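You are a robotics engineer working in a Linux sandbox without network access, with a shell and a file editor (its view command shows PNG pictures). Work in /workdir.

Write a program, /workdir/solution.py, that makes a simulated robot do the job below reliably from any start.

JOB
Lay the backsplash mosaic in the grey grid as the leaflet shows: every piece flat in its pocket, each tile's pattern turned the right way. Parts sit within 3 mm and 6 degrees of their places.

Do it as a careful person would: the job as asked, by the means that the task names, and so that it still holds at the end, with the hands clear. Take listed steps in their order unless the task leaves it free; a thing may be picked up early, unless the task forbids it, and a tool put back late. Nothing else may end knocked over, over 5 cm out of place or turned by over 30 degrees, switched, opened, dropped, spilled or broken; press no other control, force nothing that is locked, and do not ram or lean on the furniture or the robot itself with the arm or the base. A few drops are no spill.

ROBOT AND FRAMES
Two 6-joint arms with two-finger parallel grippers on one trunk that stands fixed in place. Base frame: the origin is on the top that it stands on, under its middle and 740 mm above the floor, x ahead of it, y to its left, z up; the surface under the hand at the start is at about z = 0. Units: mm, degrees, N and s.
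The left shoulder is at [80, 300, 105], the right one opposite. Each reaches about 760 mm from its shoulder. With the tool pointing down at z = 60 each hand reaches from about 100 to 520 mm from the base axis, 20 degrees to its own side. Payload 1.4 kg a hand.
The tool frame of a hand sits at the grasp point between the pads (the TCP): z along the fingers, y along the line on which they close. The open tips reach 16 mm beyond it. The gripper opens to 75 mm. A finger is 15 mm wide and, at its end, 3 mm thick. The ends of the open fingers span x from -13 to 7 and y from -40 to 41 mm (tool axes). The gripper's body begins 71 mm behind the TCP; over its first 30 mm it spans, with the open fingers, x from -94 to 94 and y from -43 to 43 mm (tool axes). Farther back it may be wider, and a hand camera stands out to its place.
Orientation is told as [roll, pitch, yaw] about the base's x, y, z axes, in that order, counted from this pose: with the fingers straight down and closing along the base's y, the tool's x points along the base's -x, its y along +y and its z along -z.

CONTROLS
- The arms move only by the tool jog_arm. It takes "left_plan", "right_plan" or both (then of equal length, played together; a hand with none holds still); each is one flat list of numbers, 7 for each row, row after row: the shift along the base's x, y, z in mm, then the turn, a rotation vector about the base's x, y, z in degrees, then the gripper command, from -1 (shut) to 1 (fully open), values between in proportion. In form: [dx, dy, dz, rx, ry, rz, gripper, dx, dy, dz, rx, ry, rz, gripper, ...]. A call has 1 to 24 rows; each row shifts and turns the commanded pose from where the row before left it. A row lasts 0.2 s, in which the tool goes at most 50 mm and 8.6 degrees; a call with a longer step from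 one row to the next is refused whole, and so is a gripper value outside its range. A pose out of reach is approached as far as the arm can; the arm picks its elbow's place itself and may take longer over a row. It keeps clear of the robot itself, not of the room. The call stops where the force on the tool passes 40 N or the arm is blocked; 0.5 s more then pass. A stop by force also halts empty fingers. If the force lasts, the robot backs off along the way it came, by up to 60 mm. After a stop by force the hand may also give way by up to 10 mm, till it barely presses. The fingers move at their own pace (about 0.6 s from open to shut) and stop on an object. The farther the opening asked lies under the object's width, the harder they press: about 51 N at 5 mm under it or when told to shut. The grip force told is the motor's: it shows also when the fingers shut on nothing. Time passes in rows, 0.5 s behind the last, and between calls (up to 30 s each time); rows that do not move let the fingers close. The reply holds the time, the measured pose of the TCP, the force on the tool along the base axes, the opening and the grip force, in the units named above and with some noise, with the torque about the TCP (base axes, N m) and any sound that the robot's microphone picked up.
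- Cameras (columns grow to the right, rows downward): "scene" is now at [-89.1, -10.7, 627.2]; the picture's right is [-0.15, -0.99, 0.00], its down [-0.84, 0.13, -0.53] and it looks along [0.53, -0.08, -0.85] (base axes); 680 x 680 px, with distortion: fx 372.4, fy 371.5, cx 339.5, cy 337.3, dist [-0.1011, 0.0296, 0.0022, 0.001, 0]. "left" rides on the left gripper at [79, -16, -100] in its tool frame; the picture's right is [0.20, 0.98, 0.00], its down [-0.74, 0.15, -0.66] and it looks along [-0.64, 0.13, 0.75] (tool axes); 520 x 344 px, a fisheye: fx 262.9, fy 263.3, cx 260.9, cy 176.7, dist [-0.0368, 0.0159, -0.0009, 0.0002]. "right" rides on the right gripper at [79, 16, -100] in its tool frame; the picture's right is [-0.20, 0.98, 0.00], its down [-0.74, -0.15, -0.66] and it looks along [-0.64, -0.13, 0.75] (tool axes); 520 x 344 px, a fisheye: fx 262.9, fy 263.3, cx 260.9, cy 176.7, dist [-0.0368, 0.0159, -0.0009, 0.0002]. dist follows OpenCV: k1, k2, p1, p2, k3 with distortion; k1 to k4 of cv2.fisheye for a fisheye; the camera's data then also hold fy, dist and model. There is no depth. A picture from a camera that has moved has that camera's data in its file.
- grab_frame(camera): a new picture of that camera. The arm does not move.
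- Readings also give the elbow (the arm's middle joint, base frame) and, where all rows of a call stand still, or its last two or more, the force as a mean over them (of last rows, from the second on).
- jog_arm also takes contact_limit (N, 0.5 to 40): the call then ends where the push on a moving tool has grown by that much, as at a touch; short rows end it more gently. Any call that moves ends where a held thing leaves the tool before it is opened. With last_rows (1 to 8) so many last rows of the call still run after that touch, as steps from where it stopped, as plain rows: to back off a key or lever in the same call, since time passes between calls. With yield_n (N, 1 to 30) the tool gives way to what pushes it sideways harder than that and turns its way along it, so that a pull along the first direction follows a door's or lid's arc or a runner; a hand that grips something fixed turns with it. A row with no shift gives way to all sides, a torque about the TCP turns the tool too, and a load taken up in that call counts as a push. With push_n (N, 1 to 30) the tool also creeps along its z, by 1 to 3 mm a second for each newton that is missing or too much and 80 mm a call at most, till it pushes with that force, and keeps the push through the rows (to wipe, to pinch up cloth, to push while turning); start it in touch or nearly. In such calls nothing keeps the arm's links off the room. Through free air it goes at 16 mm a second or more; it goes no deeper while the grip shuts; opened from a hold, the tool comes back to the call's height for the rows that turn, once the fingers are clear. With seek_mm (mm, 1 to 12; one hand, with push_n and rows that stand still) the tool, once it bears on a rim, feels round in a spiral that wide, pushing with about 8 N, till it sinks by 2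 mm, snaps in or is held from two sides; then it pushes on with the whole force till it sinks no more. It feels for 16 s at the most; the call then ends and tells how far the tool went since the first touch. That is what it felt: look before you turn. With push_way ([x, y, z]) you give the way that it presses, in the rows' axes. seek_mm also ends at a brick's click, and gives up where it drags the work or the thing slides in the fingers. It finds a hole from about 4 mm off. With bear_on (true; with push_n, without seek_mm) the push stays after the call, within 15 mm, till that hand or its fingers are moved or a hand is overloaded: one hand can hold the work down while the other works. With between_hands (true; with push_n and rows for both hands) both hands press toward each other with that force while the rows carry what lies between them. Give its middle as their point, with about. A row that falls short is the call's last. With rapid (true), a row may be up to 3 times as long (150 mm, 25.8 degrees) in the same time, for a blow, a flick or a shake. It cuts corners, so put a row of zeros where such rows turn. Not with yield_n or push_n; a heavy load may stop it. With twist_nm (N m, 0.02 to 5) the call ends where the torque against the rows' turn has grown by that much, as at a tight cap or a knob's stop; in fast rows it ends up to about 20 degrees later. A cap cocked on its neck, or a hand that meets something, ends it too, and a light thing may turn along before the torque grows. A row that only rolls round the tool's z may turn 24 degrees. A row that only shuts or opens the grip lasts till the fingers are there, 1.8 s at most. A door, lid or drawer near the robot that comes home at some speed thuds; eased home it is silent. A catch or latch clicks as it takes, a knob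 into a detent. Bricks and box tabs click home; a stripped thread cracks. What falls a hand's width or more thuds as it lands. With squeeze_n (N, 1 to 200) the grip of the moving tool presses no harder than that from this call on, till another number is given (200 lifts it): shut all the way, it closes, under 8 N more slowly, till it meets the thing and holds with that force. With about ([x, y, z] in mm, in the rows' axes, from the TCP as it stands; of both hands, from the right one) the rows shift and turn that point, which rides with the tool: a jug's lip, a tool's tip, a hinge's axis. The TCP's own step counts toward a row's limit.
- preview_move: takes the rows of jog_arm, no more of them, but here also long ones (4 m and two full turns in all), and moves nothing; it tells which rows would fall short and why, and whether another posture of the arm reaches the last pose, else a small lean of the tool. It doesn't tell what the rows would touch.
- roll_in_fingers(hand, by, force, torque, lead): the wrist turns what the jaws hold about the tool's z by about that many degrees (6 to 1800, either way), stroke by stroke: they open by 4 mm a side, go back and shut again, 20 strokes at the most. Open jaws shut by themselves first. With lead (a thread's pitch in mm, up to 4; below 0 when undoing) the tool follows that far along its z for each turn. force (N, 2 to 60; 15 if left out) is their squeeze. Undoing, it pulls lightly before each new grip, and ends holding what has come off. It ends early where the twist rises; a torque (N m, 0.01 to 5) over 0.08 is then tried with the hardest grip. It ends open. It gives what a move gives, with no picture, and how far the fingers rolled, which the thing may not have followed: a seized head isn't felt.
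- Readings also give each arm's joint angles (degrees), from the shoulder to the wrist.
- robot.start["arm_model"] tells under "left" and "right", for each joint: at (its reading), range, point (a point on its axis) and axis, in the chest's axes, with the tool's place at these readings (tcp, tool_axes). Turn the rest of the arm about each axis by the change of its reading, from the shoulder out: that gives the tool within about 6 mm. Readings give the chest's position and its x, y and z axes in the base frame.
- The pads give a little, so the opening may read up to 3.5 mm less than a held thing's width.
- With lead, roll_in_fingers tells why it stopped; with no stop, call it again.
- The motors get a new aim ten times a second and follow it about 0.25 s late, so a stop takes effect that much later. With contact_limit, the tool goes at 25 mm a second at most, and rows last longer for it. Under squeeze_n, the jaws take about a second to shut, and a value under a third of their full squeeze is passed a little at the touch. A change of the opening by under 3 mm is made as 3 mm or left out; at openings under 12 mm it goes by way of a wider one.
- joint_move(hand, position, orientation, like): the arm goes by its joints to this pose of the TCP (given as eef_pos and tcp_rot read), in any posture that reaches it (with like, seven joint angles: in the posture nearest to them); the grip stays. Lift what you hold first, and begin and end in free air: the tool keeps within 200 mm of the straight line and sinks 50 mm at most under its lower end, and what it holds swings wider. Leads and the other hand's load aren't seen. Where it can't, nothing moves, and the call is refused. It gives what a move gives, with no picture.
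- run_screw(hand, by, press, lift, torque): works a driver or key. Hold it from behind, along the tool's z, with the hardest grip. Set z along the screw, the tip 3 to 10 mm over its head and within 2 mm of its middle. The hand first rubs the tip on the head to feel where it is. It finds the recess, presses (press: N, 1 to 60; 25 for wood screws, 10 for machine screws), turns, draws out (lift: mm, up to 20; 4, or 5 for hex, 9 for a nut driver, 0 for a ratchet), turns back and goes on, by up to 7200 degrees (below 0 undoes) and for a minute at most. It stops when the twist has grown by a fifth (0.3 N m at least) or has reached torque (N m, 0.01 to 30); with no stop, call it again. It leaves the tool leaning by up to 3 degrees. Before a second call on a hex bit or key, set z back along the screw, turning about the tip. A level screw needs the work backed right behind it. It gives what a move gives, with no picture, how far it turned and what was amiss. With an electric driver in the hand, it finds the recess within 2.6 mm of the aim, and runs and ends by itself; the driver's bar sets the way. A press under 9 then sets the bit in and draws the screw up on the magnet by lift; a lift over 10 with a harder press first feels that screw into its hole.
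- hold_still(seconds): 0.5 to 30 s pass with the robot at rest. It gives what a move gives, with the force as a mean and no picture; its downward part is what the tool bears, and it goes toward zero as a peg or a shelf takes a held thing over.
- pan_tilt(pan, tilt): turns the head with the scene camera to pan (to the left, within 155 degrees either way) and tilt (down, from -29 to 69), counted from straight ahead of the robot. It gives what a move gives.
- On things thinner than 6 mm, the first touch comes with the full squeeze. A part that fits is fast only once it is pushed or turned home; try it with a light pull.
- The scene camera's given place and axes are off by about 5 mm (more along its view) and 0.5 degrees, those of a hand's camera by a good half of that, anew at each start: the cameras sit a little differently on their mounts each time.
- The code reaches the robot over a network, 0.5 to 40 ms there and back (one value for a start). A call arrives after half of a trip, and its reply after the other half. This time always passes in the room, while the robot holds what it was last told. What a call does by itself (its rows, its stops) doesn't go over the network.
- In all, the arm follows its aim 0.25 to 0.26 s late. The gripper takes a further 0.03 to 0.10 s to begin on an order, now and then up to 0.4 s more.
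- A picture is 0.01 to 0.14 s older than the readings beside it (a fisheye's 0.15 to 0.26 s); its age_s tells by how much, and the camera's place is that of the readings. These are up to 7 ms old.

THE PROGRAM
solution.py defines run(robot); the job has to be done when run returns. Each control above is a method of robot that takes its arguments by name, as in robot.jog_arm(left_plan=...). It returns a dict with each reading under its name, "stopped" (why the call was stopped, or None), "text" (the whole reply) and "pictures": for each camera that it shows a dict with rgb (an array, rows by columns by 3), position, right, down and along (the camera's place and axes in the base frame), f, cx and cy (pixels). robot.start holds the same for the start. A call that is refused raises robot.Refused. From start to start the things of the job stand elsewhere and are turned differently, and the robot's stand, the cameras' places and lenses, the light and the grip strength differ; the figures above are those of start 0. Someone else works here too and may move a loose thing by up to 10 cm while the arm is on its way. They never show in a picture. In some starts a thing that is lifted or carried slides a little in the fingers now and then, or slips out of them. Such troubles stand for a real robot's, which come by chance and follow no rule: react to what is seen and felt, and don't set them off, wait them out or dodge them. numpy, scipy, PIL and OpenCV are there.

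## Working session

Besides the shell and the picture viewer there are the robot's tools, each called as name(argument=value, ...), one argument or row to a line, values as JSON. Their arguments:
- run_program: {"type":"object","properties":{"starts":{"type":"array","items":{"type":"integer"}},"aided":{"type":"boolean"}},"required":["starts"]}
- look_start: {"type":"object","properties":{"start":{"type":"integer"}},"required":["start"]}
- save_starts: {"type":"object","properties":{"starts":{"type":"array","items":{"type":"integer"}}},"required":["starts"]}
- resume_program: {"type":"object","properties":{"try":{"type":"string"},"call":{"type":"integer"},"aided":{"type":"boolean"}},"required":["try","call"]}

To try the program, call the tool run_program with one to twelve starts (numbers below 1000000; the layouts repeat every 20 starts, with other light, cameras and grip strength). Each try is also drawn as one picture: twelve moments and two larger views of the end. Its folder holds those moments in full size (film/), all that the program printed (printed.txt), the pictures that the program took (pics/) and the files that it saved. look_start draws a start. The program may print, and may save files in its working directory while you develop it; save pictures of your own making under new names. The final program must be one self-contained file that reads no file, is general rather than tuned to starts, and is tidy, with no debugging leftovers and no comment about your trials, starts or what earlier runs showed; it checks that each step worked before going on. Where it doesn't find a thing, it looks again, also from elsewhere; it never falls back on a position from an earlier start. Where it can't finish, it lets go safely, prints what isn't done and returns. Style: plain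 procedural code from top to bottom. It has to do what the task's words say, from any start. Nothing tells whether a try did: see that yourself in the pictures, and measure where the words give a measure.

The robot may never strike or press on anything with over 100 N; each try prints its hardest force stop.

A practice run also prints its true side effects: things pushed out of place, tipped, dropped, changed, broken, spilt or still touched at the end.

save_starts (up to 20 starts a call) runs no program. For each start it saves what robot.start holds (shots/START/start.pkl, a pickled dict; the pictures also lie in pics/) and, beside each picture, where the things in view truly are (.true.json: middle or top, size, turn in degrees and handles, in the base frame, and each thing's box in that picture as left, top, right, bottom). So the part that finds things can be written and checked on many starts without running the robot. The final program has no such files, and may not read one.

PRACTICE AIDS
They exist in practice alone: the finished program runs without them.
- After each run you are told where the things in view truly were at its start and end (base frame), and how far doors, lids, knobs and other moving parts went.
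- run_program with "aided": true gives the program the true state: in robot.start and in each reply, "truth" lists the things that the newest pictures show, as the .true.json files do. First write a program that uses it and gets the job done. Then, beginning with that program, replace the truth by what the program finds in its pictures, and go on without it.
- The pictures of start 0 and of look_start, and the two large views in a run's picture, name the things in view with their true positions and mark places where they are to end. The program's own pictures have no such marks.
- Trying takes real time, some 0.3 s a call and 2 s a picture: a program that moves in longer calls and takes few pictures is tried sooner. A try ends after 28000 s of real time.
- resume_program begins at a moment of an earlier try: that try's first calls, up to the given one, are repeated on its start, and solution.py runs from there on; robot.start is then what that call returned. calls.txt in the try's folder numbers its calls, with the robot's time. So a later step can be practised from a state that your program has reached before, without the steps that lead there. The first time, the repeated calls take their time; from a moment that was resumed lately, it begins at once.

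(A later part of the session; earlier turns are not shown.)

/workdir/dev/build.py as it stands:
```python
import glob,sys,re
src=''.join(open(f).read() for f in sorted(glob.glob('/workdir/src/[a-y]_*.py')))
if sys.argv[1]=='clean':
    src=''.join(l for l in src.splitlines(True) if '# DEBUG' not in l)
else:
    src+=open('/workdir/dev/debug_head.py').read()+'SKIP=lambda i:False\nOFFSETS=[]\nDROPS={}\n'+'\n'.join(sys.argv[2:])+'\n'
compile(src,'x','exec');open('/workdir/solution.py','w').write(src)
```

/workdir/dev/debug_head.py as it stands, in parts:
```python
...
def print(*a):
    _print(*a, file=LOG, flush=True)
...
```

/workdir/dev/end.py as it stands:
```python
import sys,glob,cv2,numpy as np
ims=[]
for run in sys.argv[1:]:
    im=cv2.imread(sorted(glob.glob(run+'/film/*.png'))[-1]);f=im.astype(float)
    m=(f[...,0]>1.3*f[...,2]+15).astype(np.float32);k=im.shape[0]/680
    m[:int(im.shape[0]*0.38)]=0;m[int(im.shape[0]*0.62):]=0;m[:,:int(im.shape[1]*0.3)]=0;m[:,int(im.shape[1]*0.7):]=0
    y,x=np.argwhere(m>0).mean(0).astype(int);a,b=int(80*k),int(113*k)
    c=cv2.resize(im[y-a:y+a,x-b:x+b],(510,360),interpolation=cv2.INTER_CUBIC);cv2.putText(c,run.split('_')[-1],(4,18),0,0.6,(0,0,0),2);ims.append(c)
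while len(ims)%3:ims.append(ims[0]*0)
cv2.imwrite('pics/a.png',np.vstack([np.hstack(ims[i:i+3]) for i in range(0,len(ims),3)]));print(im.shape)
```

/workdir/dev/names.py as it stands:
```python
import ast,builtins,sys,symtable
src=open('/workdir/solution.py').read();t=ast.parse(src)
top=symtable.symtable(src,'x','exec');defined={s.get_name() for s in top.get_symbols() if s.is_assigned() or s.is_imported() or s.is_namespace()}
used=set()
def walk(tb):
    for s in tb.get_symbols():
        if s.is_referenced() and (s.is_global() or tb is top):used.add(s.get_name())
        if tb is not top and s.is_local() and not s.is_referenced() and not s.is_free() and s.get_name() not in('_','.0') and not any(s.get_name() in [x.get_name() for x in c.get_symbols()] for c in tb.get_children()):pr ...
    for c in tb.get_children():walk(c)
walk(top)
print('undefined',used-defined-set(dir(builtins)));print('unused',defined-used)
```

```bash
cd /workdir; sed -n 634,700p runs/033_start161/log.txt | grep -v "settle\|  #[0-9]" | cut -c1-230; python3 - <<'E'
import glob,re,numpy as np
real,false=[],[]
for f in sorted(glob.glob('runs/*/log.txt')):
    n=int(f.split('/')[1][:3])
    if n<20:continue
    L=open(f).read().splitlines()
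    if not any('TRUTH' in l for l in L):continue
    for i,l in enumerate(L):
        m=re.match(r'\s+examine (corner|toppled) ([-\d.]+) \[.*?\] \[(.*?)\] ([\d.]+) \[(.*?)\]',l)
        if not m:continue
        nxt=[x for x in L[i+1:i+3] if 'TRUTH corner' in x]
        rec=(float(m[2]),len(m[5].split(',')),m[1],f.split('/')[1],i+1,' '.join(m[3].split()),m[4],nxt[0].split('tile')[1][:40] if nxt else '')
        (real if nxt else false).append(rec)
print(len(real),len(false))
print('lowest real');[print(r) for r in sorted(real)[:22]]
print('no truth, score .5-1');[print(r) for r in sorted(false) if .5<r[0]<1.0]
E
```

```text
   TRUTH corner tile [374.0, -51.0, 26.0] 180.0 0 [16.0, 35.0]
   SEAT corner 0.32 [ 0.69 -0.2 ] [-0.01 -0.01 -0.01 -0.01]
  survey corner 0.69 [ 199. -277.] -15
   examine toppled 0.58 [-5.39  5.73  1.51 -3.39 -2.44 12.85] [ 194.05 -271.67   32.51] 4.2 [226, 227, 228] [True, True, True]
corner piece at (88, -114) ('right', 7, 180, 18.4)   [427.   9.] t 1581.9 # 230
   close 0.8 [ 1.15  1.42  0.2  -0.05  0.17  1.67] [428.56   9.97  30.19] 0.3
   hand 0.48 0.45 [-1.72 -0.04 -0.04  0.47  2.72  0.02] gap 14.9
   servo [-1.16  0.21] [1.2  0.25] [6.11 6.18 6.05 6.12] 5.9
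   servo [0.25 0.42] [0.26 0.43] [5.64 5.68 5.61 5.65] 5.9
   examine corner 1.2 [ 0.3  -0.74  0.13  0.01 -0.02 -0.77] [ 374.89 -273.53   35.13] 0.0 [236, 237, 238, 239, 240] [True, True, True, True, True]
   TRUTH corner tile [374.0, -279.0, 26.0] 0.0 0 [16.0, 35.0]
   SEAT corner 0.38 [ 0.3  -0.74] [0.12 0.13 0.13 0.13]
  survey corner 0.7 [167. 182.] -30
   examine corner 0.33 [-81.36  30.22 -11.94  -0.03  -0.03  17.05] [ 85.63 211.81  19.06] 0.0 [245, 246, 247, 248, 249] [True, False, False, True, False]
   STOP None ['right hand out of reach, approached as far as the arm can: row 8 (row 8: the arm would meet the other arm; short by 1.0 mm and 4.0 degrees)'] [ -7.17   1.99 -12.35  -0.99 -19.44  63.78] [165.79 182.86  68.49] 74.9 [
   STOP None ['right hand out of reach, approached as far as the arm can: row 1 (row 1: the arm would meet the other arm; short by 4.0 mm and 3.0 degrees)'] [-14.63   1.44 -12.6   -2.73 -27.67  92.48] [164.94 182.39  68.92] 74.9 [
   examine corner 0.48 [ 13.17 -62.8   -1.22  -0.1   -0.   -53.13] [180.16 118.79  29.78] 0.1 [252, 253, 254] [False, False, False]
   STOP None ['right hand out of reach, approached as far as the arm can: row 1 (row 1: the arm would meet the other arm; short by 4.0 mm and 3.0 degrees)'] [-15.21   1.65 -12.55   6.03 -26.77  78.11] [164.66 182.63  68.42] 74.9 [
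   STOP None ['right hand out of reach, approached as far as the arm can: row 1 (row 1: the arm would meet the other arm; short by 3.0 mm and 2.0 degrees)'] [-17.39 -17.59  21.04 -17.35 -30.29  76.24] [165.14 182.34  68.79] 74.9 [
   STOP None ['right hand out of reach, approached as far as the arm can: row 3 (row 3: the arm would meet the other arm; short by 4.0 mm and 3.0 degrees)'] [-13.04  -8.62   7.35  -0.57 -28.69  35.07] [166.96 180.62  70.42] 74.9 [
   examine corner 0.41 [-21.4   26.09   1.36   0.1    0.01  70.7 ] [158.76 144.88  31.15] 0.0 [257, 258] [False, False]
corner piece at (-88, 114) ('left', 0, 90, 8.0)   [400. 185.] t 1845.0 # 260
589 173
lowest real
(0.33, 5, 'corner', '023_start82', 653, '508.45 10.12 17.05', '0.1', ' [504.0, 3.0, 16.0] -180.0 120 [5.0, 28.')
(0.47, 4, 'toppled', '023_start82', 671, '507.64 10.08 22.63', '32.7', ' [504.0, 3.0, 16.0] -180.0 120 [5.0, 28.')
(0.63, 5, 'corner', '028_start143', 566, '480.65 -446.44 17.5', '0.0', ' [485.0, -445.0, 8.0] 104.0 90 [0.0, 16.')
(0.76, 3, 'toppled', '023_start82', 874, '507.56 9.77 22.23', '40.4', ' [504.0, 3.0, 16.0] -180.0 120 [5.0, 28.')
(0.77, 5, 'corner', '025_start95', 638, '426.86 7.06 34.8', '0.0', ' [424.0, -1.0, 26.0] 180.0 0 [16.0, 35.0')
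(0.79, 5, 'corner', '021_start51', 593, '379.83 -43.22 34.89', '0.0', ' [374.0, -51.0, 26.0] -90.0 0 [16.0, 35.')
(0.79, 5, 'corner', '026_start124', 694, '378.66 -555.71 29.53', '0.0', ' [382.0, -551.0, 22.0] 151.0 0 [12.0, 31')
(0.8, 3, 'toppled', '023_start82', 881, '507.42 9.49 22.38', '40.1', ' [504.0, 3.0, 16.0] -180.0 120 [5.0, 28.')
(0.81, 3, 'toppled', '023_start82', 888, '507.41 9.54 22.42', '39.6', ' [504.0, 3.0, 16.0] -180.0 120 [5.0, 28.')
(0.81, 4, 'toppled', '023_start82', 867, '507.48 9.59 23.69', '27.3', ' [504.0, 3.0, 16.0] -180.0 120 [5.0, 28.')
(0.83, 3, 'toppled', '023_start82', 909, '507.4 9.26 22.28', '39.5', ' [504.0, 3.0, 16.0] -180.0 120 [5.0, 28.')
(0.84, 5, 'corner', '028_start143', 744, '369.89 -230.5 34.8', '0.0', ' [372.0, -229.0, 26.0] -89.0 0 [16.0, 35')
(0.85, 4, 'toppled', '023_start82', 677, '507.55 9.91 23.32', '28.4', ' [504.0, 3.0, 16.0] -180.0 120 [5.0, 28.')
(0.85, 4, 'toppled', '023_start82', 770, '507.49 9.78 23.3', '30.4', ' [504.0, 3.0, 16.0] -180.0 120 [5.0, 28.')
(0.85, 4, 'toppled', '023_start82', 802, '507.58 10.45 23.04', '29.0', ' [504.0, 3.0, 16.0] -180.0 120 [5.0, 28.')
(0.86, 3, 'toppled', '023_start82', 902, '507.36 9.36 22.48', '39.0', ' [504.0, 3.0, 16.0] -180.0 120 [5.0, 28.')
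(0.86, 5, 'corner', '022_start79', 686, '373.18 -40.8 34.82', '0.0', ' [373.0, -50.0, 26.0] -180.0 0 [16.0, 35')
(0.86, 5, 'corner', '025_start96', 701, '426.62 -2.34 34.8', '0.0', ' [424.0, -1.0, 26.0] -90.0 0 [16.0, 35.0')
(0.87, 3, 'corner', '030_start150', 560, '527.2 99.01 16.11', '10.1', ' [531.0, 96.0, 8.0] -88.0 90 [0.0, 16.0]')
(0.87, 4, 'toppled', '023_start82', 778, '507.4 9.74 23.13', '30.0', ' [504.0, 3.0, 16.0] -180.0 120 [5.0, 28.')
(0.87, 5, 'corner', '021_start51', 697, '379.32 -43.31 35.01', '0.0', ' [373.0, -51.0, 26.0] -90.0 0 [16.0, 35.')
(0.88, 3, 'toppled', '023_start82', 895, '507.4 9.07 22.27', '39.1', ' [504.0, 3.0, 16.0] -180.0 120 [5.0, 28.')
no truth, score .5-1
(0.58, 3, 'toppled', '033_start161', 643, '194.05 -271.67 32.51', '4.2', '')
(0.64, 5, 'toppled', '025_start95', 653, '445.69 -251.85 28.6', '24.2', '')
(0.82, 2, 'corner', '033_start175', 570, '273.24 -175.13 46.55', '5.3', '')
(0.83, 5, 'corner', '023_start81', 797, '481.31 -417.54 16.48', '0.0', '')
(0.86, 5, 'corner', '025_start104', 673, '371.02 -56.07 34.8', '0.0', '')
(0.88, 5, 'toppled', '023_start80', 757, '264.01 -90.22 40.36', '9.3', '')
(0.88, 5, 'toppled', '025_start95', 714, '346.67 -30.28 41.81', '0.0', '')
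(0.91, 5, 'corner', '022_start73', 596, '206.04 -173.91 35.16', '0.1', '')
(0.92, 5, 'corner', '025_start96', 838, '425.82 -2.39 34.81', '0.0', '')
(0.96, 5, 'corner', '026_start106', 744, '209.04 -4.92 34.8', '0.0', '')
(0.98, 5, 'corner', '025_start95', 810, '426.9 7.1 34.8', '0.0', '')
(0.98, 5, 'corner', '026_start100', 833, '184.9 -173.1 34.82', '0.1', '')
(0.99, 5, 'corner', '025_start96', 744, '249.17 -1.63 34.97', '0.0', '')
```

```bash
cd /workdir; python3 dev/build.py clean; python3 dev/names.py | tail -2; awk 'length>120' solution.py; diff keep/clean_032.py solution.py; cp solution.py keep/clean_034.py
```

```text
undefined set()
unused {'run'}
1174,1175c1174,1175
<     """Forget a piece that isn't where it seemed to be, and distrust that place."""
<     job['doubts'].append((upright(piece['kind']), piece['pose'][:2, 3]))
---
>     """Forget a piece that isn't where it seemed to be, and distrust the places where it was first and last seen."""
>     job['doubts'].append((upright(piece['kind']), np.array([piece['spotted'], piece['pose'][:2, 3]])))
1260,1262c1260
<                 doubts = sum(k == kind and np.linalg.norm(p - pose[:2, 3]) < 20 for k, p in job['doubts'])
<                 doubts += trace(eye, unit(pose[None, :3, 3] - eye), [leaflet])[0][0] == 0
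<                 doubts += np.sum(np.abs(place[:2]) - BOARD_OUTSIDE > (40, 0))
---
>                 middle = apply(pose, [(0, 0, -SIZE[kind][2] / 2)])
1265,1266c1263,1267
<                 piece = dict(kind=kind, pose=pose, pocket=None, tried=[], examined=False, measured=False,
<                              rolled=False, top=np.zeros(3))
---
>                 doubts = sum(k == kind and min(np.linalg.norm(p - pose[:2, 3], axis=1)) < 20 for k, p in job['doubts'])
>                 doubts += trace(eye, unit(middle - eye), [leaflet])[0][0] == 0
>                 doubts += np.sum(np.abs(place[:2]) - BOARD_OUTSIDE > (40, 0))
>                 piece = dict(kind=kind, pose=pose, spotted=pose[:2, 3], pocket=None, tried=[], examined=False,
>                              measured=False, rolled=False, top=np.zeros(3))
```

run_program(
  starts=[182,183,184,185,186,187,188,189,190,195],
)

```text
start 182: the program ran to its end; ended at 1751 s after 874 calls; force stops 0; side effects: none; picture: runs/034_start182/film.png
truly, at the start (base frame, mm): blue tile middle [230.0, 75.0, 24.0], turned -93.0 degrees; yellow tile middle [230.0, -385.0, 24.0], turned -178.0 degrees; yellow tile middle [315.0, 155.0, 24.0], turned -89.0 degrees; blue tile middle [230.0, -305.0, 24.0], turned -92.0 degrees; green tile middle [400.0, -305.0, 24.0], turned -87.0 degrees; red tile middle [315.0, -385.0, 24.0], turned 93.0 degrees; red tile middle [400.0, 155.0, 24.0], turned -2.0 degrees; green tile middle [315.0, -305.0, 24.0], turned 89.0 degrees; blue tile middle [230.0, 155.0, 24.0], turned -177.0 degrees; yellow tile middle [315.0, 75.0, 24.0], turned -1.0 degrees; yellow tile middle [400.0, -385.0, 24.0], turned 179.0 degrees; blue tile middle [400.0, 75.0, 24.0],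 turned 88.0 degrees; long border strip middle [335.0, 280.0, 27.0], turned 0.0 degrees; short border strip middle [335.0, 230.0, 27.0], turned 0.0 degrees; long border strip middle [335.0, -510.0, 27.0], turned 0.0 degrees; short border strip middle [335.0, -460.0, 27.0], turned 0.0 degrees
truly, at the end (base frame, mm): blue tile middle [387.0, -37.0, 21.0], turned -180.0 degrees; yellow tile middle [283.0, -141.0, 21.0], turned 0.0 degrees; yellow tile middle [283.0, -89.0, 21.0], turned -90.0 degrees; blue tile middle [283.0, -37.0, 21.0], turned -90.0 degrees; green tile middle [335.0, -193.0, 21.0], turned -180.0 degrees; red tile middle [334.0, -141.0, 21.0], turned 0.0 degrees; red tile middle [335.0, -90.0, 21.0], turned -180.0 degrees; green tile middle [335.0, -37.0, 21.0], turned 0.0 degrees; blue tile middle [283.0, -193.0, 21.0], turned 0.0 degrees; yellow tile middle [388.0, -141.0, 21.0], turned 90.0 degrees; yellow tile middle [387.0, -89.0, 21.0], turned -180.0 degrees; blue tile middle [387.0, -193.0, 21.0], turned 90.0 degrees; long border strip middle [247.0, -116.0, 24.0], turned -90.0 degrees; short border strip middle [334.0, -1.0, 24.0], turned 0.0 degrees; long border strip middle [424.0, -114.0, 24.0], turned 90.0 degrees; short border strip middle [335.0, -229.0, 24.0], turned 0.0 degrees
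A blue piece slipped out of the fingers and has to be taken up again.

start 183: the program ran to its end; ended at 1932 s after 958 calls; force stops 0; side effects: none; picture: runs/034_start183/film.png
truly, at the start (base frame, mm): blue tile middle [180.0, 75.0, 24.0], turned -93.0 degrees; yellow tile middle [180.0, -385.0, 24.0], turned -178.0 degrees; yellow tile middle [265.0, 155.0, 24.0], turned -89.0 degrees; blue tile middle [180.0, -305.0, 24.0], turned -92.0 degrees; green tile middle [350.0, -305.0, 24.0], turned -87.0 degrees; red tile middle [265.0, -385.0, 24.0], turned 93.0 degrees; red tile middle [350.0, 155.0, 24.0], turned -2.0 degrees; green tile middle [265.0, -305.0, 24.0], turned 89.0 degrees; blue tile middle [180.0, 155.0, 24.0], turned -177.0 degrees; yellow tile middle [265.0, 75.0, 24.0], turned -1.0 degrees; yellow tile middle [350.0, -385.0, 24.0], turned 179.0 degrees; blue tile middle [350.0, 75.0, 24.0], turned 88.0 degrees; long border strip middle [285.0, 280.0, 27.0], turned 0.0 degrees; short border strip middle [285.0, 230.0, 27.0], turned 0.0 degrees; long border strip middle [285.0, -510.0, 27.0], turned 0.0 degrees; short border strip middle [285.0, -460.0, 27.0], turned 0.0 degrees
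truly, at the end (base frame, mm): blue tile middle [233.0, -37.0, 21.0], turned -90.0 degrees; yellow tile middle [233.0, -141.0, 21.0], turned 0.0 degrees; yellow tile middle [233.0, -90.0, 21.0], turned -90.0 degrees; blue tile middle [233.0, -193.0, 21.0], turned 1.0 degrees; green tile middle [285.0, -37.0, 21.0], turned 0.0 degrees; red tile middle [285.0, -141.0, 21.0], turned 0.0 degrees; red tile middle [285.0, -90.0, 21.0], turned 180.0 degrees; green tile middle [285.0, -193.0, 21.0], turned -180.0 degrees; blue tile middle [336.0, -193.0, 21.0], turned 90.0 degrees; yellow tile middle [337.0, -141.0, 21.0], turned 90.0 degrees; yellow tile middle [337.0, -89.0, 21.0], turned 180.0 degrees; blue tile middle [337.0, -37.0, 21.0], turned 179.0 degrees; long border strip middle [197.0, -115.0, 24.0], turned -90.0 degrees; short border strip middle [285.0, -1.0, 24.0], turned 0.0 degrees; long border strip middle [373.0, -115.0, 24.0], turned 90.0 degrees; short border strip middle [285.0, -230.0, 24.0], turned 0.0 degrees
A blue piece slipped out of the fingers and has to be taken up again.
A blue piece slipped out of the fingers and has to be taken up again.
A yellow piece slipped out of the fingers and has to be taken up again.

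start 184: the program ran to its end; ended at 1699 s after 872 calls; force stops 0; side effects: none; picture: runs/034_start184/film.png
truly, at the start (base frame, mm): blue tile middle [180.0, 25.0, 24.0], turned -93.0 degrees; yellow tile middle [180.0, -435.0, 24.0], turned -178.0 degrees; yellow tile middle [265.0, 105.0, 24.0], turned -89.0 degrees; blue tile middle [180.0, -355.0, 24.0], turned -92.0 degrees; green tile middle [350.0, -355.0, 24.0], turned -87.0 degrees; red tile middle [265.0, -435.0, 24.0], turned 93.0 degrees; red tile middle [350.0, 105.0, 24.0], turned -2.0 degrees; green tile middle [265.0, -355.0, 24.0], turned 89.0 degrees; blue tile middle [180.0, 105.0, 24.0], turned -177.0 degrees; yellow tile middle [265.0, 25.0, 24.0], turned -1.0 degrees; yellow tile middle [350.0, -435.0, 24.0], turned 179.0 degrees; blue tile middle [350.0, 25.0, 24.0], turned 88.0 degrees; long border strip middle [285.0, 230.0, 27.0], turned 0.0 degrees; short border strip middle [285.0, 180.0, 27.0], turned 0.0 degrees; long border strip middle [285.0, -560.0, 27.0], turned 0.0 degrees; short border strip middle [285.0, -510.0, 27.0], turned 0.0 degrees
truly, at the end (base frame, mm): blue tile middle [233.0, -87.0, 21.0], turned -90.0 degrees; yellow tile middle [233.0, -191.0, 21.0], turned 0.0 degrees; yellow tile middle [233.0, -138.0, 21.0], turned -90.0 degrees; blue tile middle [233.0, -243.0, 21.0], turned 1.0 degrees; green tile middle [285.0, -87.0, 21.0], turned 0.0 degrees; red tile middle [285.0, -139.0, 21.0], turned 180.0 degrees; red tile middle [285.0, -190.0, 21.0], turned 0.0 degrees; green tile middle [285.0, -243.0, 21.0], turned 180.0 degrees; blue tile middle [337.0, -86.0, 21.0], turned 180.0 degrees; yellow tile middle [337.0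, -191.0, 21.0], turned 90.0 degrees; yellow tile middle [337.0, -139.0, 21.0], turned -180.0 degrees; blue tile middle [337.0, -242.0, 21.0], turned 90.0 degrees; long border strip middle [197.0, -164.0, 24.0], turned -90.0 degrees; short border strip middle [285.0, -279.0, 24.0], turned 0.0 degrees; long border strip middle [373.0, -164.0, 24.0], turned 90.0 degrees; short border strip middle [284.0, -50.0, 24.0], turned 0.0 degrees
A short piece slipped out of the fingers and has to be taken up again.

start 185: the program ran to its end; ended at 1750 s after 862 calls; force stops 0; side effects: none; picture: runs/034_start185/film.png
truly, at the start (base frame, mm): blue tile middle [230.0, 75.0, 24.0], turned -93.0 degrees; yellow tile middle [230.0, -385.0, 24.0], turned -178.0 degrees; yellow tile middle [315.0, 155.0, 24.0], turned -89.0 degrees; blue tile middle [230.0, -305.0, 24.0], turned -92.0 degrees; green tile middle [400.0, -305.0, 24.0], turned -87.0 degrees; red tile middle [315.0, -385.0, 24.0], turned 93.0 degrees; red tile middle [400.0, 155.0, 24.0], turned -2.0 degrees; green tile middle [315.0, -305.0, 24.0], turned 89.0 degrees; blue tile middle [230.0, 155.0, 24.0], turned -177.0 degrees; yellow tile middle [315.0, 75.0, 24.0], turned -1.0 degrees; yellow tile middle [400.0, -385.0, 24.0], turned 179.0 degrees; blue tile middle [400.0, 75.0, 24.0], turned 88.0 degrees; long border strip middle [335.0, 280.0, 27.0], turned 0.0 degrees; short border strip middle [335.0, 230.0, 27.0], turned 0.0 degrees; long border strip middle [335.0, -510.0, 27.0], turned 0.0 degrees; short border strip middle [335.0, -460.0, 27.0], turned 0.0 degrees
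truly, at the end (base frame, mm): blue tile middle [387.0, -193.0, 21.0], turned 90.0 degrees; yellow tile middle [283.0, -140.0, 21.0], turned 0.0 degrees; yellow tile middle [283.0, -89.0, 21.0], turned -90.0 degrees; blue tile middle [283.0, -192.0, 21.0], turned 0.0 degrees; green tile middle [335.0, -192.0, 21.0], turned 180.0 degrees; red tile middle [335.0, -141.0, 21.0], turned 0.0 degrees; red tile middle [334.0, -88.0, 21.0], turned 180.0 degrees; green tile middle [335.0, -36.0, 21.0], turned 0.0 degrees; blue tile middle [283.0, -36.0, 21.0], turned -90.0 degrees; yellow tile middle [387.0, -141.0, 21.0], turned 90.0 degrees; yellow tile middle [387.0, -88.0, 21.0], turned 180.0 degrees; blue tile middle [387.0, -37.0, 21.0], turned -180.0 degrees; long border strip middle [246.0, -115.0, 24.0], turned -90.0 degrees; short border strip middle [335.0, -1.0, 24.0], turned 0.0 degrees; long border strip middle [423.0, -114.0, 24.0], turned 90.0 degrees; short border strip middle [335.0, -229.0, 24.0], turned 0.0 degrees

start 186: the program ran to its end; ended at 1943 s after 954 calls; force stops 0; side effects: none; picture: runs/034_start186/film.png
truly, at the start (base frame, mm): blue tile middle [180.0, 75.0, 24.0], turned -93.0 degrees; yellow tile middle [180.0, -385.0, 24.0], turned -178.0 degrees; yellow tile middle [265.0, 155.0, 24.0], turned -89.0 degrees; blue tile middle [180.0, -305.0, 24.0], turned -92.0 degrees; green tile middle [350.0, -305.0, 24.0], turned -87.0 degrees; red tile middle [265.0, -385.0, 24.0], turned 93.0 degrees; red tile middle [350.0, 155.0, 24.0], turned -2.0 degrees; green tile middle [265.0, -305.0, 24.0], turned 89.0 degrees; blue tile middle [180.0, 155.0, 24.0], turned -177.0 degrees; yellow tile middle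 [265.0, 75.0, 24.0], turned -1.0 degrees; yellow tile middle [350.0, -385.0, 24.0], turned 179.0 degrees; blue tile middle [350.0, 75.0, 24.0], turned 88.0 degrees; long border strip middle [285.0, 280.0, 27.0], turned 0.0 degrees; short border strip middle [285.0, 230.0, 27.0], turned 0.0 degrees; long border strip middle [285.0, -510.0, 27.0], turned 0.0 degrees; short border strip middle [285.0, -460.0, 27.0], turned 0.0 degrees
truly, at the end (base frame, mm): blue tile middle [337.0, -193.0, 21.0], turned 90.0 degrees; yellow tile middle [233.0, -141.0, 21.0], turned 0.0 degrees; yellow tile middle [233.0, -89.0, 21.0], turned -90.0 degrees; blue tile middle [233.0, -36.0, 21.0], turned -90.0 degrees; green tile middle [285.0, -193.0, 21.0], turned -180.0 degrees; red tile middle [285.0, -141.0, 21.0], turned -1.0 degrees; red tile middle [285.0, -89.0, 21.0], turned 180.0 degrees; green tile middle [285.0, -37.0, 21.0], turned 0.0 degrees; blue tile middle [233.0, -193.0, 21.0], turned 0.0 degrees; yellow tile middle [337.0, -141.0, 21.0], turned 91.0 degrees; yellow tile middle [337.0, -89.0, 21.0], turned 180.0 degrees; blue tile middle [337.0, -37.0, 21.0], turned -180.0 degrees; long border strip middle [197.0, -115.0, 24.0], turned -90.0 degrees; short border strip middle [285.0, -1.0, 24.0], turned 0.0 degrees; long border strip middle [373.0, -115.0, 24.0], turned 90.0 degrees; short border strip middle [285.0, -229.0, 24.0], turned 0.0 degrees
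A red piece slipped out of the fingers and has to be taken up again.
A blue piece slipped out of the fingers and has to be taken up again.

start 187: the program ran to its end; ended at 1795 s after 894 calls; force stops 0; side effects: none; picture: runs/034_start187/film.png
truly, at the start (base frame, mm): blue tile middle [180.0, 75.0, 24.0], turned -93.0 degrees; yellow tile middle [265.0, 155.0, 24.0], turned -89.0 degrees; blue tile middle [180.0, -305.0, 24.0], turned -92.0 degrees; green tile middle [350.0, -305.0, 24.0], turned -87.0 degrees; red tile middle [265.0, -385.0, 24.0], turned 93.0 degrees; red tile middle [350.0, 155.0, 24.0], turned -2.0 degrees; green tile middle [265.0, -305.0, 24.0], turned 89.0 degrees; blue tile middle [180.0, 155.0, 24.0], turned -177.0 degrees; yellow tile middle [265.0, 75.0, 24.0], turned -1.0 degrees; yellow tile middle [350.0, -385.0, 24.0], turned 179.0 degrees; blue tile middle [350.0, 75.0, 24.0], turned 88.0 degrees; long border strip middle [285.0, 280.0, 27.0], turned 0.0 degrees; short border strip middle [285.0, 230.0, 27.0], turned 0.0 degrees; long border strip middle [285.0, -510.0, 27.0], turned 0.0 degrees; short border strip middle [285.0, -460.0, 27.0], turned 0.0 degrees; corner tile middle [431.0, 27.0, 22.0], turned 136.0 degrees
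truly, at the end (base frame, mm): blue tile middle [338.0, -193.0, 21.0], turned 90.0 degrees; yellow tile middle [233.0, -141.0, 21.0], turned 0.0 degrees; yellow tile middle [234.0, -89.0, 21.0], turned -90.0 degrees; blue tile middle [234.0, -193.0, 21.0], turned 0.0 degrees; green tile middle [286.0, -38.0, 21.0], turned 0.0 degrees; red tile middle [285.0, -89.0, 21.0], turned -180.0 degrees; red tile middle [286.0, -142.0, 21.0], turned 0.0 degrees; green tile middle [285.0, -193.0, 21.0], turned -180.0 degrees; blue tile middle [233.0, -37.0, 21.0], turned -90.0 degrees; yellow tile middle [338.0, -142.0, 21.0], turned 90.0 degrees; yellow tile middle [337.0, -89.0, 21.0], turned -180.0 degrees; blue tile middle [338.0, -37.0, 21.0], turned -180.0 degrees; long border strip middle [197.0, -116.0, 24.0], turned -90.0 degrees; short border strip middle [285.0, -1.0, 24.0], turned 0.0 degrees; long border strip middle [374.0, -115.0, 24.0], turned 90.0 degrees; short border strip middle [285.0, -229.0, 24.0], turned 0.0 degrees

start 188: the program ran to its end; ended at 1834 s after 870 calls; force stops 0; side effects: none; picture: runs/034_start188/film.png
truly, at the start (base frame, mm): blue tile middle [230.0, 75.0, 24.0], turned -93.0 degrees; yellow tile middle [230.0, -385.0, 24.0], turned -178.0 degrees; yellow tile middle [315.0, 155.0, 24.0], turned -89.0 degrees; blue tile middle [230.0, -305.0, 24.0], turned -92.0 degrees; green tile middle [400.0, -305.0, 24.0], turned -87.0 degrees; red tile middle [315.0, -385.0, 24.0], turned 93.0 degrees; red tile middle [400.0, 155.0, 24.0], turned -2.0 degrees; green tile middle [315.0, -305.0, 24.0], turned 89.0 degrees; blue tile middle [230.0, 155.0, 24.0], turned -177.0 degrees; yellow tile middle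 [315.0, 75.0, 24.0], turned -1.0 degrees; yellow tile middle [400.0, -385.0, 24.0], turned 179.0 degrees; blue tile middle [400.0, 75.0, 24.0], turned 88.0 degrees; long border strip middle [335.0, 280.0, 27.0], turned 0.0 degrees; short border strip middle [335.0, 230.0, 27.0], turned 0.0 degrees; long border strip middle [335.0, -510.0, 27.0], turned 0.0 degrees; short border strip middle [335.0, -460.0, 27.0], turned 0.0 degrees
truly, at the end (base frame, mm): blue tile middle [387.0, -193.0, 21.0], turned 90.0 degrees; yellow tile middle [283.0, -141.0, 21.0], turned 0.0 degrees; yellow tile middle [283.0, -90.0, 21.0], turned -90.0 degrees; blue tile middle [283.0, -193.0, 21.0], turned 0.0 degrees; green tile middle [335.0, -193.0, 21.0], turned 180.0 degrees; red tile middle [334.0, -89.0, 21.0], turned 180.0 degrees; red tile middle [335.0, -141.0, 21.0], turned 0.0 degrees; green tile middle [335.0, -37.0, 21.0], turned 0.0 degrees; blue tile middle [284.0, -36.0, 21.0], turned -90.0 degrees; yellow tile middle [387.0, -141.0, 21.0], turned 90.0 degrees; yellow tile middle [387.0, -89.0, 21.0], turned -180.0 degrees; blue tile middle [388.0, -38.0, 21.0], turned 180.0 degrees; long border strip middle [247.0, -115.0, 24.0], turned -90.0 degrees; short border strip middle [335.0, -1.0, 24.0], turned 0.0 degrees; long border strip middle [423.0, -116.0, 24.0], turned 90.0 degrees; short border strip middle [335.0, -229.0, 24.0], turned 0.0 degrees

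start 189: the program ran to its end; ended at 1894 s after 913 calls; force stops 0; side effects: none; picture: runs/034_start189/film.png
truly, at the start (base frame, mm): blue tile middle [180.0, 125.0, 24.0], turned -93.0 degrees; yellow tile middle [180.0, -335.0, 24.0], turned -178.0 degrees; yellow tile middle [265.0, 205.0, 24.0], turned -89.0 degrees; blue tile middle [180.0, -255.0, 24.0], turned -92.0 degrees; green tile middle [350.0, -255.0, 24.0], turned -87.0 degrees; red tile middle [265.0, -335.0, 24.0], turned 93.0 degrees; red tile middle [350.0, 205.0, 24.0], turned -2.0 degrees; green tile middle [265.0, -255.0, 24.0], turned 89.0 degrees; blue tile middle [180.0, 205.0, 24.0], turned -177.0 degrees; yellow tile middle [265.0, 125.0, 24.0], turned -1.0 degrees; yellow tile middle [350.0, -335.0, 24.0], turned 179.0 degrees; blue tile middle [350.0, 125.0, 24.0], turned 88.0 degrees; long border strip middle [285.0, 330.0, 27.0], turned 0.0 degrees; short border strip middle [285.0, 280.0, 27.0], turned 0.0 degrees; long border strip middle [285.0, -460.0, 27.0], turned 0.0 degrees; short border strip middle [285.0, -410.0, 27.0], turned 0.0 degrees
truly, at the end (base frame, mm): blue tile middle [337.0, -143.0, 21.0], turned 90.0 degrees; yellow tile middle [233.0, -92.0, 21.0], turned 0.0 degrees; yellow tile middle [337.0, -39.0, 21.0], turned -180.0 degrees; blue tile middle [233.0, 13.0, 21.0], turned -90.0 degrees; green tile middle [285.0, -143.0, 21.0], turned -180.0 degrees; red tile middle [285.0, -39.0, 21.0], turned 180.0 degrees; red tile middle [285.0, -90.0, 21.0], turned 0.0 degrees; green tile middle [285.0, 13.0, 21.0], turned 0.0 degrees; blue tile middle [233.0, -143.0, 21.0], turned 0.0 degrees; yellow tile middle [233.0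, -38.0, 21.0], turned -90.0 degrees; yellow tile middle [337.0, -90.0, 21.0], turned 90.0 degrees; blue tile middle [337.0, 13.0, 21.0], turned 180.0 degrees; long border strip middle [197.0, -65.0, 24.0], turned -90.0 degrees; short border strip middle [285.0, 49.0, 24.0], turned 0.0 degrees; long border strip middle [373.0, -65.0, 24.0], turned 90.0 degrees; short border strip middle [286.0, -178.0, 24.0], turned 0.0 degrees
A yellow piece slipped out of the fingers and has to be taken up again.

start 190: the program ran to its end; ended at 2043 s after 948 calls; force stops 0; side effects: none; picture: runs/034_start190/film.png
truly, at the start (base frame, mm): blue tile middle [230.0, 75.0, 24.0], turned -93.0 degrees; yellow tile middle [230.0, -385.0, 24.0], turned -178.0 degrees; yellow tile middle [315.0, 155.0, 24.0], turned -89.0 degrees; blue tile middle [230.0, -305.0, 24.0], turned -92.0 degrees; green tile middle [400.0, -305.0, 24.0], turned -87.0 degrees; red tile middle [315.0, -385.0, 24.0], turned 93.0 degrees; red tile middle [400.0, 155.0, 24.0], turned -2.0 degrees; green tile middle [315.0, -305.0, 24.0], turned 89.0 degrees; blue tile middle [230.0, 155.0, 24.0], turned -177.0 degrees; yellow tile middle [315.0, 75.0, 24.0], turned -1.0 degrees; yellow tile middle [400.0, -385.0, 24.0], turned 179.0 degrees; blue tile middle [400.0, 75.0, 24.0], turned 88.0 degrees; long border strip middle [335.0, 280.0, 27.0], turned 0.0 degrees; short border strip middle [335.0, 230.0, 27.0], turned 0.0 degrees; long border strip middle [335.0, -510.0, 27.0], turned 0.0 degrees; short border strip middle [335.0, -460.0, 27.0], turned 0.0 degrees
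truly, at the end (base frame, mm): blue tile middle [387.0, -193.0, 21.0], turned 90.0 degrees; yellow tile middle [283.0, -141.0, 21.0], turned 0.0 degrees; yellow tile middle [283.0, -89.0, 21.0], turned -90.0 degrees; blue tile middle [283.0, -193.0, 21.0], turned 0.0 degrees; green tile middle [335.0, -193.0, 21.0], turned -180.0 degrees; red tile middle [335.0, -89.0, 21.0], turned -180.0 degrees; red tile middle [335.0, -142.0, 21.0], turned 0.0 degrees; green tile middle [335.0, -37.0, 21.0], turned 0.0 degrees; blue tile middle [283.0, -37.0, 21.0], turned -90.0 degrees; yellow tile middle [387.0, -141.0, 21.0], turned 90.0 degrees; yellow tile middle [387.0, -89.0, 21.0], turned 180.0 degrees; blue tile middle [387.0, -37.0, 21.0], turned 180.0 degrees; long border strip middle [247.0, -116.0, 24.0], turned -90.0 degrees; short border strip middle [335.0, -1.0, 24.0], turned 0.0 degrees; long border strip middle [423.0, -114.0, 24.0], turned 90.0 degrees; short border strip middle [335.0, -229.0, 24.0], turned 0.0 degrees

start 195: the program ran to its end; ended at 1857 s after 934 calls; force stops 0; side effects: none; picture: runs/034_start195/film.png
truly, at the start (base frame, mm): blue tile middle [230.0, 75.0, 24.0], turned -93.0 degrees; yellow tile middle [230.0, -385.0, 24.0], turned -178.0 degrees; yellow tile middle [315.0, 155.0, 24.0], turned -89.0 degrees; blue tile middle [230.0, -305.0, 24.0], turned -92.0 degrees; green tile middle [400.0, -305.0, 24.0], turned -87.0 degrees; red tile middle [315.0, -385.0, 24.0], turned 93.0 degrees; red tile middle [400.0, 155.0, 24.0], turned -2.0 degrees; green tile middle [315.0, -305.0, 24.0], turned 89.0 degrees; blue tile middle [230.0, 155.0, 24.0], turned -177.0 degrees; yellow tile middle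 [315.0, 75.0, 24.0], turned -1.0 degrees; yellow tile middle [400.0, -385.0, 24.0], turned 179.0 degrees; blue tile middle [400.0, 75.0, 24.0], turned 88.0 degrees; long border strip middle [335.0, 280.0, 27.0], turned 0.0 degrees; short border strip middle [335.0, 230.0, 27.0], turned 0.0 degrees; long border strip middle [335.0, -510.0, 27.0], turned 0.0 degrees; short border strip middle [335.0, -460.0, 27.0], turned 0.0 degrees
truly, at the end (base frame, mm): blue tile middle [283.0, -193.0, 21.0], turned 0.0 degrees; yellow tile middle [283.0, -140.0, 21.0], turned 0.0 degrees; yellow tile middle [283.0, -88.0, 21.0], turned -90.0 degrees; blue tile middle [387.0, -193.0, 21.0], turned 90.0 degrees; green tile middle [335.0, -37.0, 21.0], turned 0.0 degrees; red tile middle [335.0, -89.0, 21.0], turned -180.0 degrees; red tile middle [335.0, -141.0, 21.0], turned 1.0 degrees; green tile middle [335.0, -193.0, 21.0], turned -180.0 degrees; blue tile middle [283.0, -37.0, 21.0], turned -90.0 degrees; yellow tile middle [387.0, -141.0, 21.0], turned 90.0 degrees; yellow tile middle [387.0, -89.0, 21.0], turned -180.0 degrees; blue tile middle [387.0, -37.0, 21.0], turned 180.0 degrees; long border strip middle [247.0, -114.0, 24.0], turned -90.0 degrees; short border strip middle [335.0, -1.0, 24.0], turned 0.0 degrees; long border strip middle [423.0, -114.0, 24.0], turned 90.0 degrees; short border strip middle [336.0, -229.0, 24.0], turned 0.0 degrees
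A blue piece slipped out of the fingers and has to be taken up again.
A red piece slipped out of the fingers and has to be taken up again.
```

```bash
cd /workdir; cmp solution.py keep/clean_034.py && cmp solution.py runs/034_start195/solution.py && echo same; grep -c slipped runs/034_*/printed.txt; grep -l "Not done" runs/034_*/printed.txt; python3 dev/end.py runs/034_*
```

```text
same
runs/034_start182/printed.txt:1
runs/034_start183/printed.txt:3
runs/034_start184/printed.txt:1
runs/034_start185/printed.txt:0
runs/034_start186/printed.txt:2
runs/034_start187/printed.txt:0
runs/034_start188/printed.txt:0
runs/034_start189/printed.txt:1
runs/034_start190/printed.txt:0
runs/034_start195/printed.txt:2
(400, 640, 3)
```

View /workdir/pics/a.png

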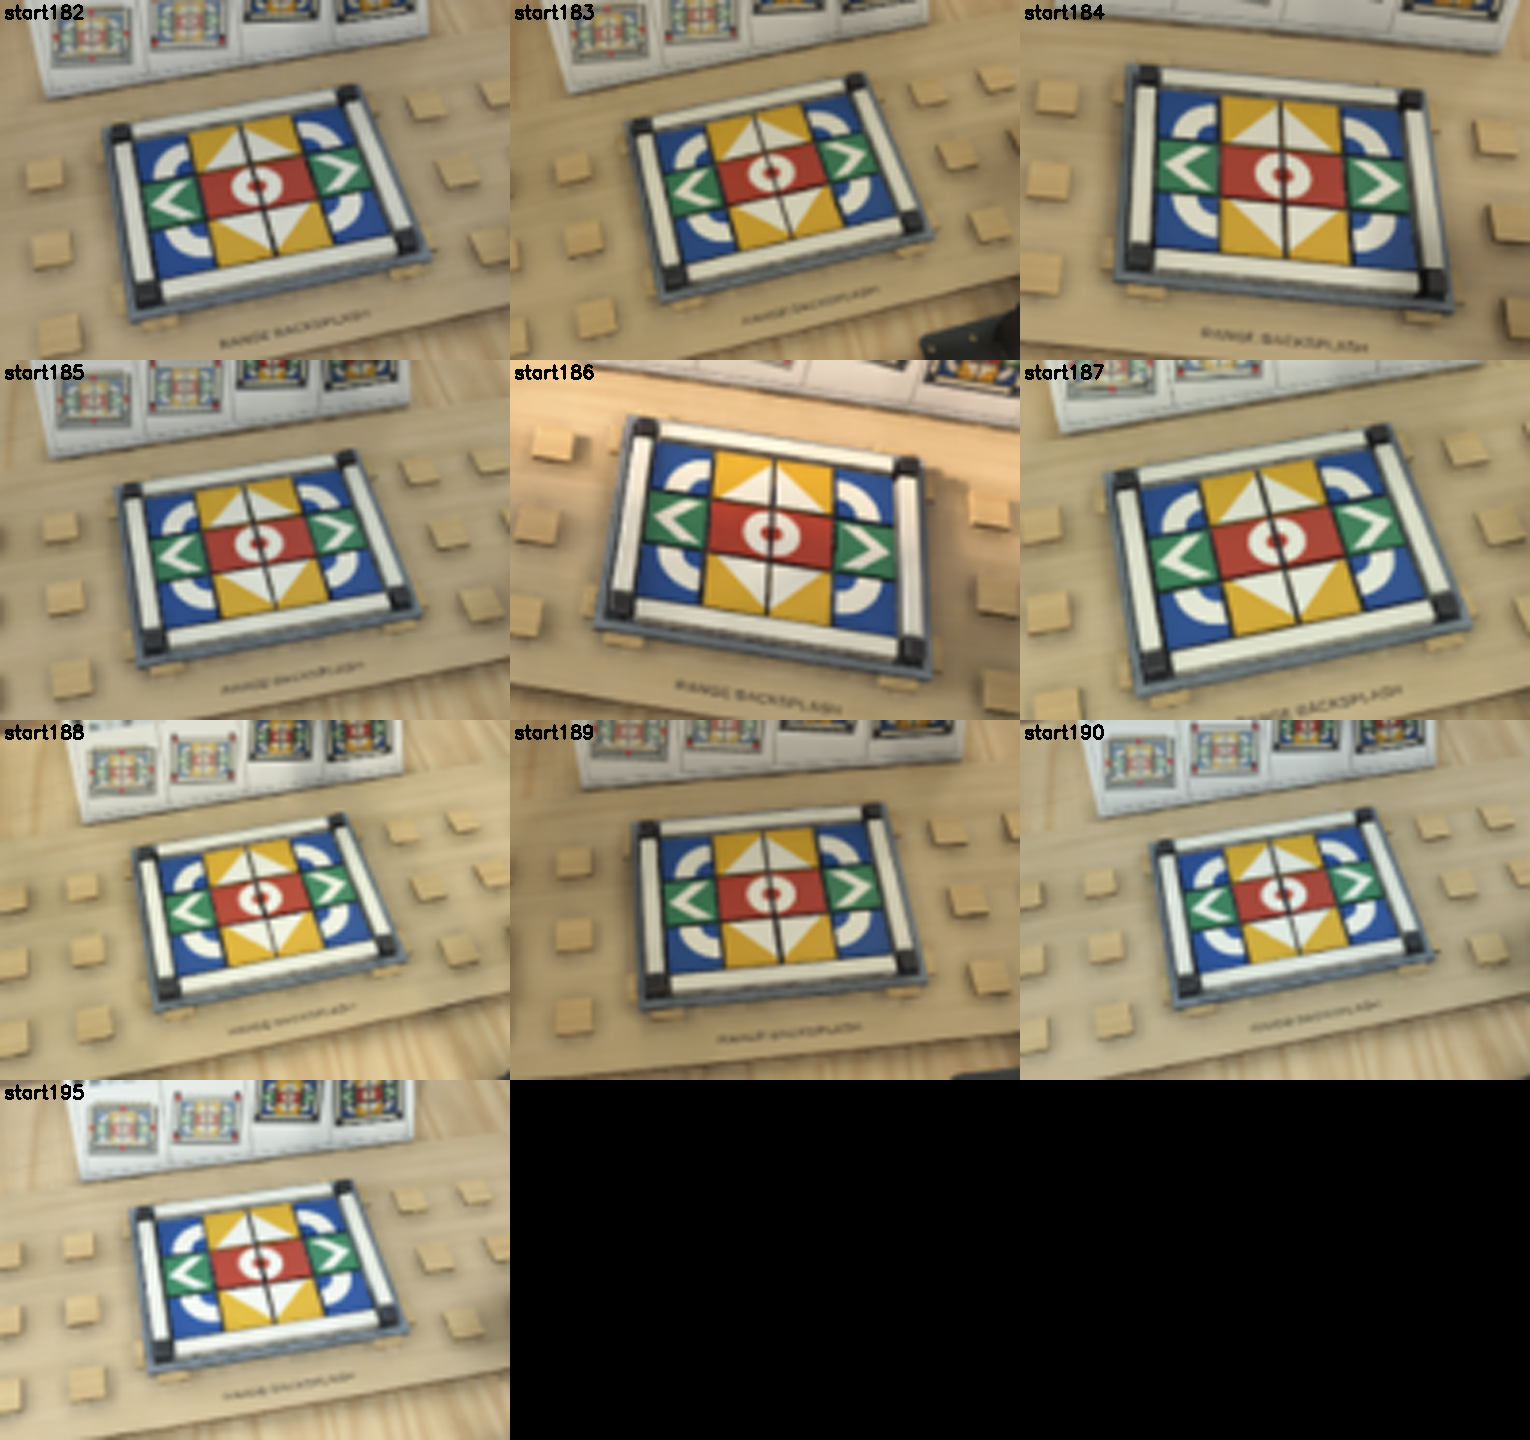

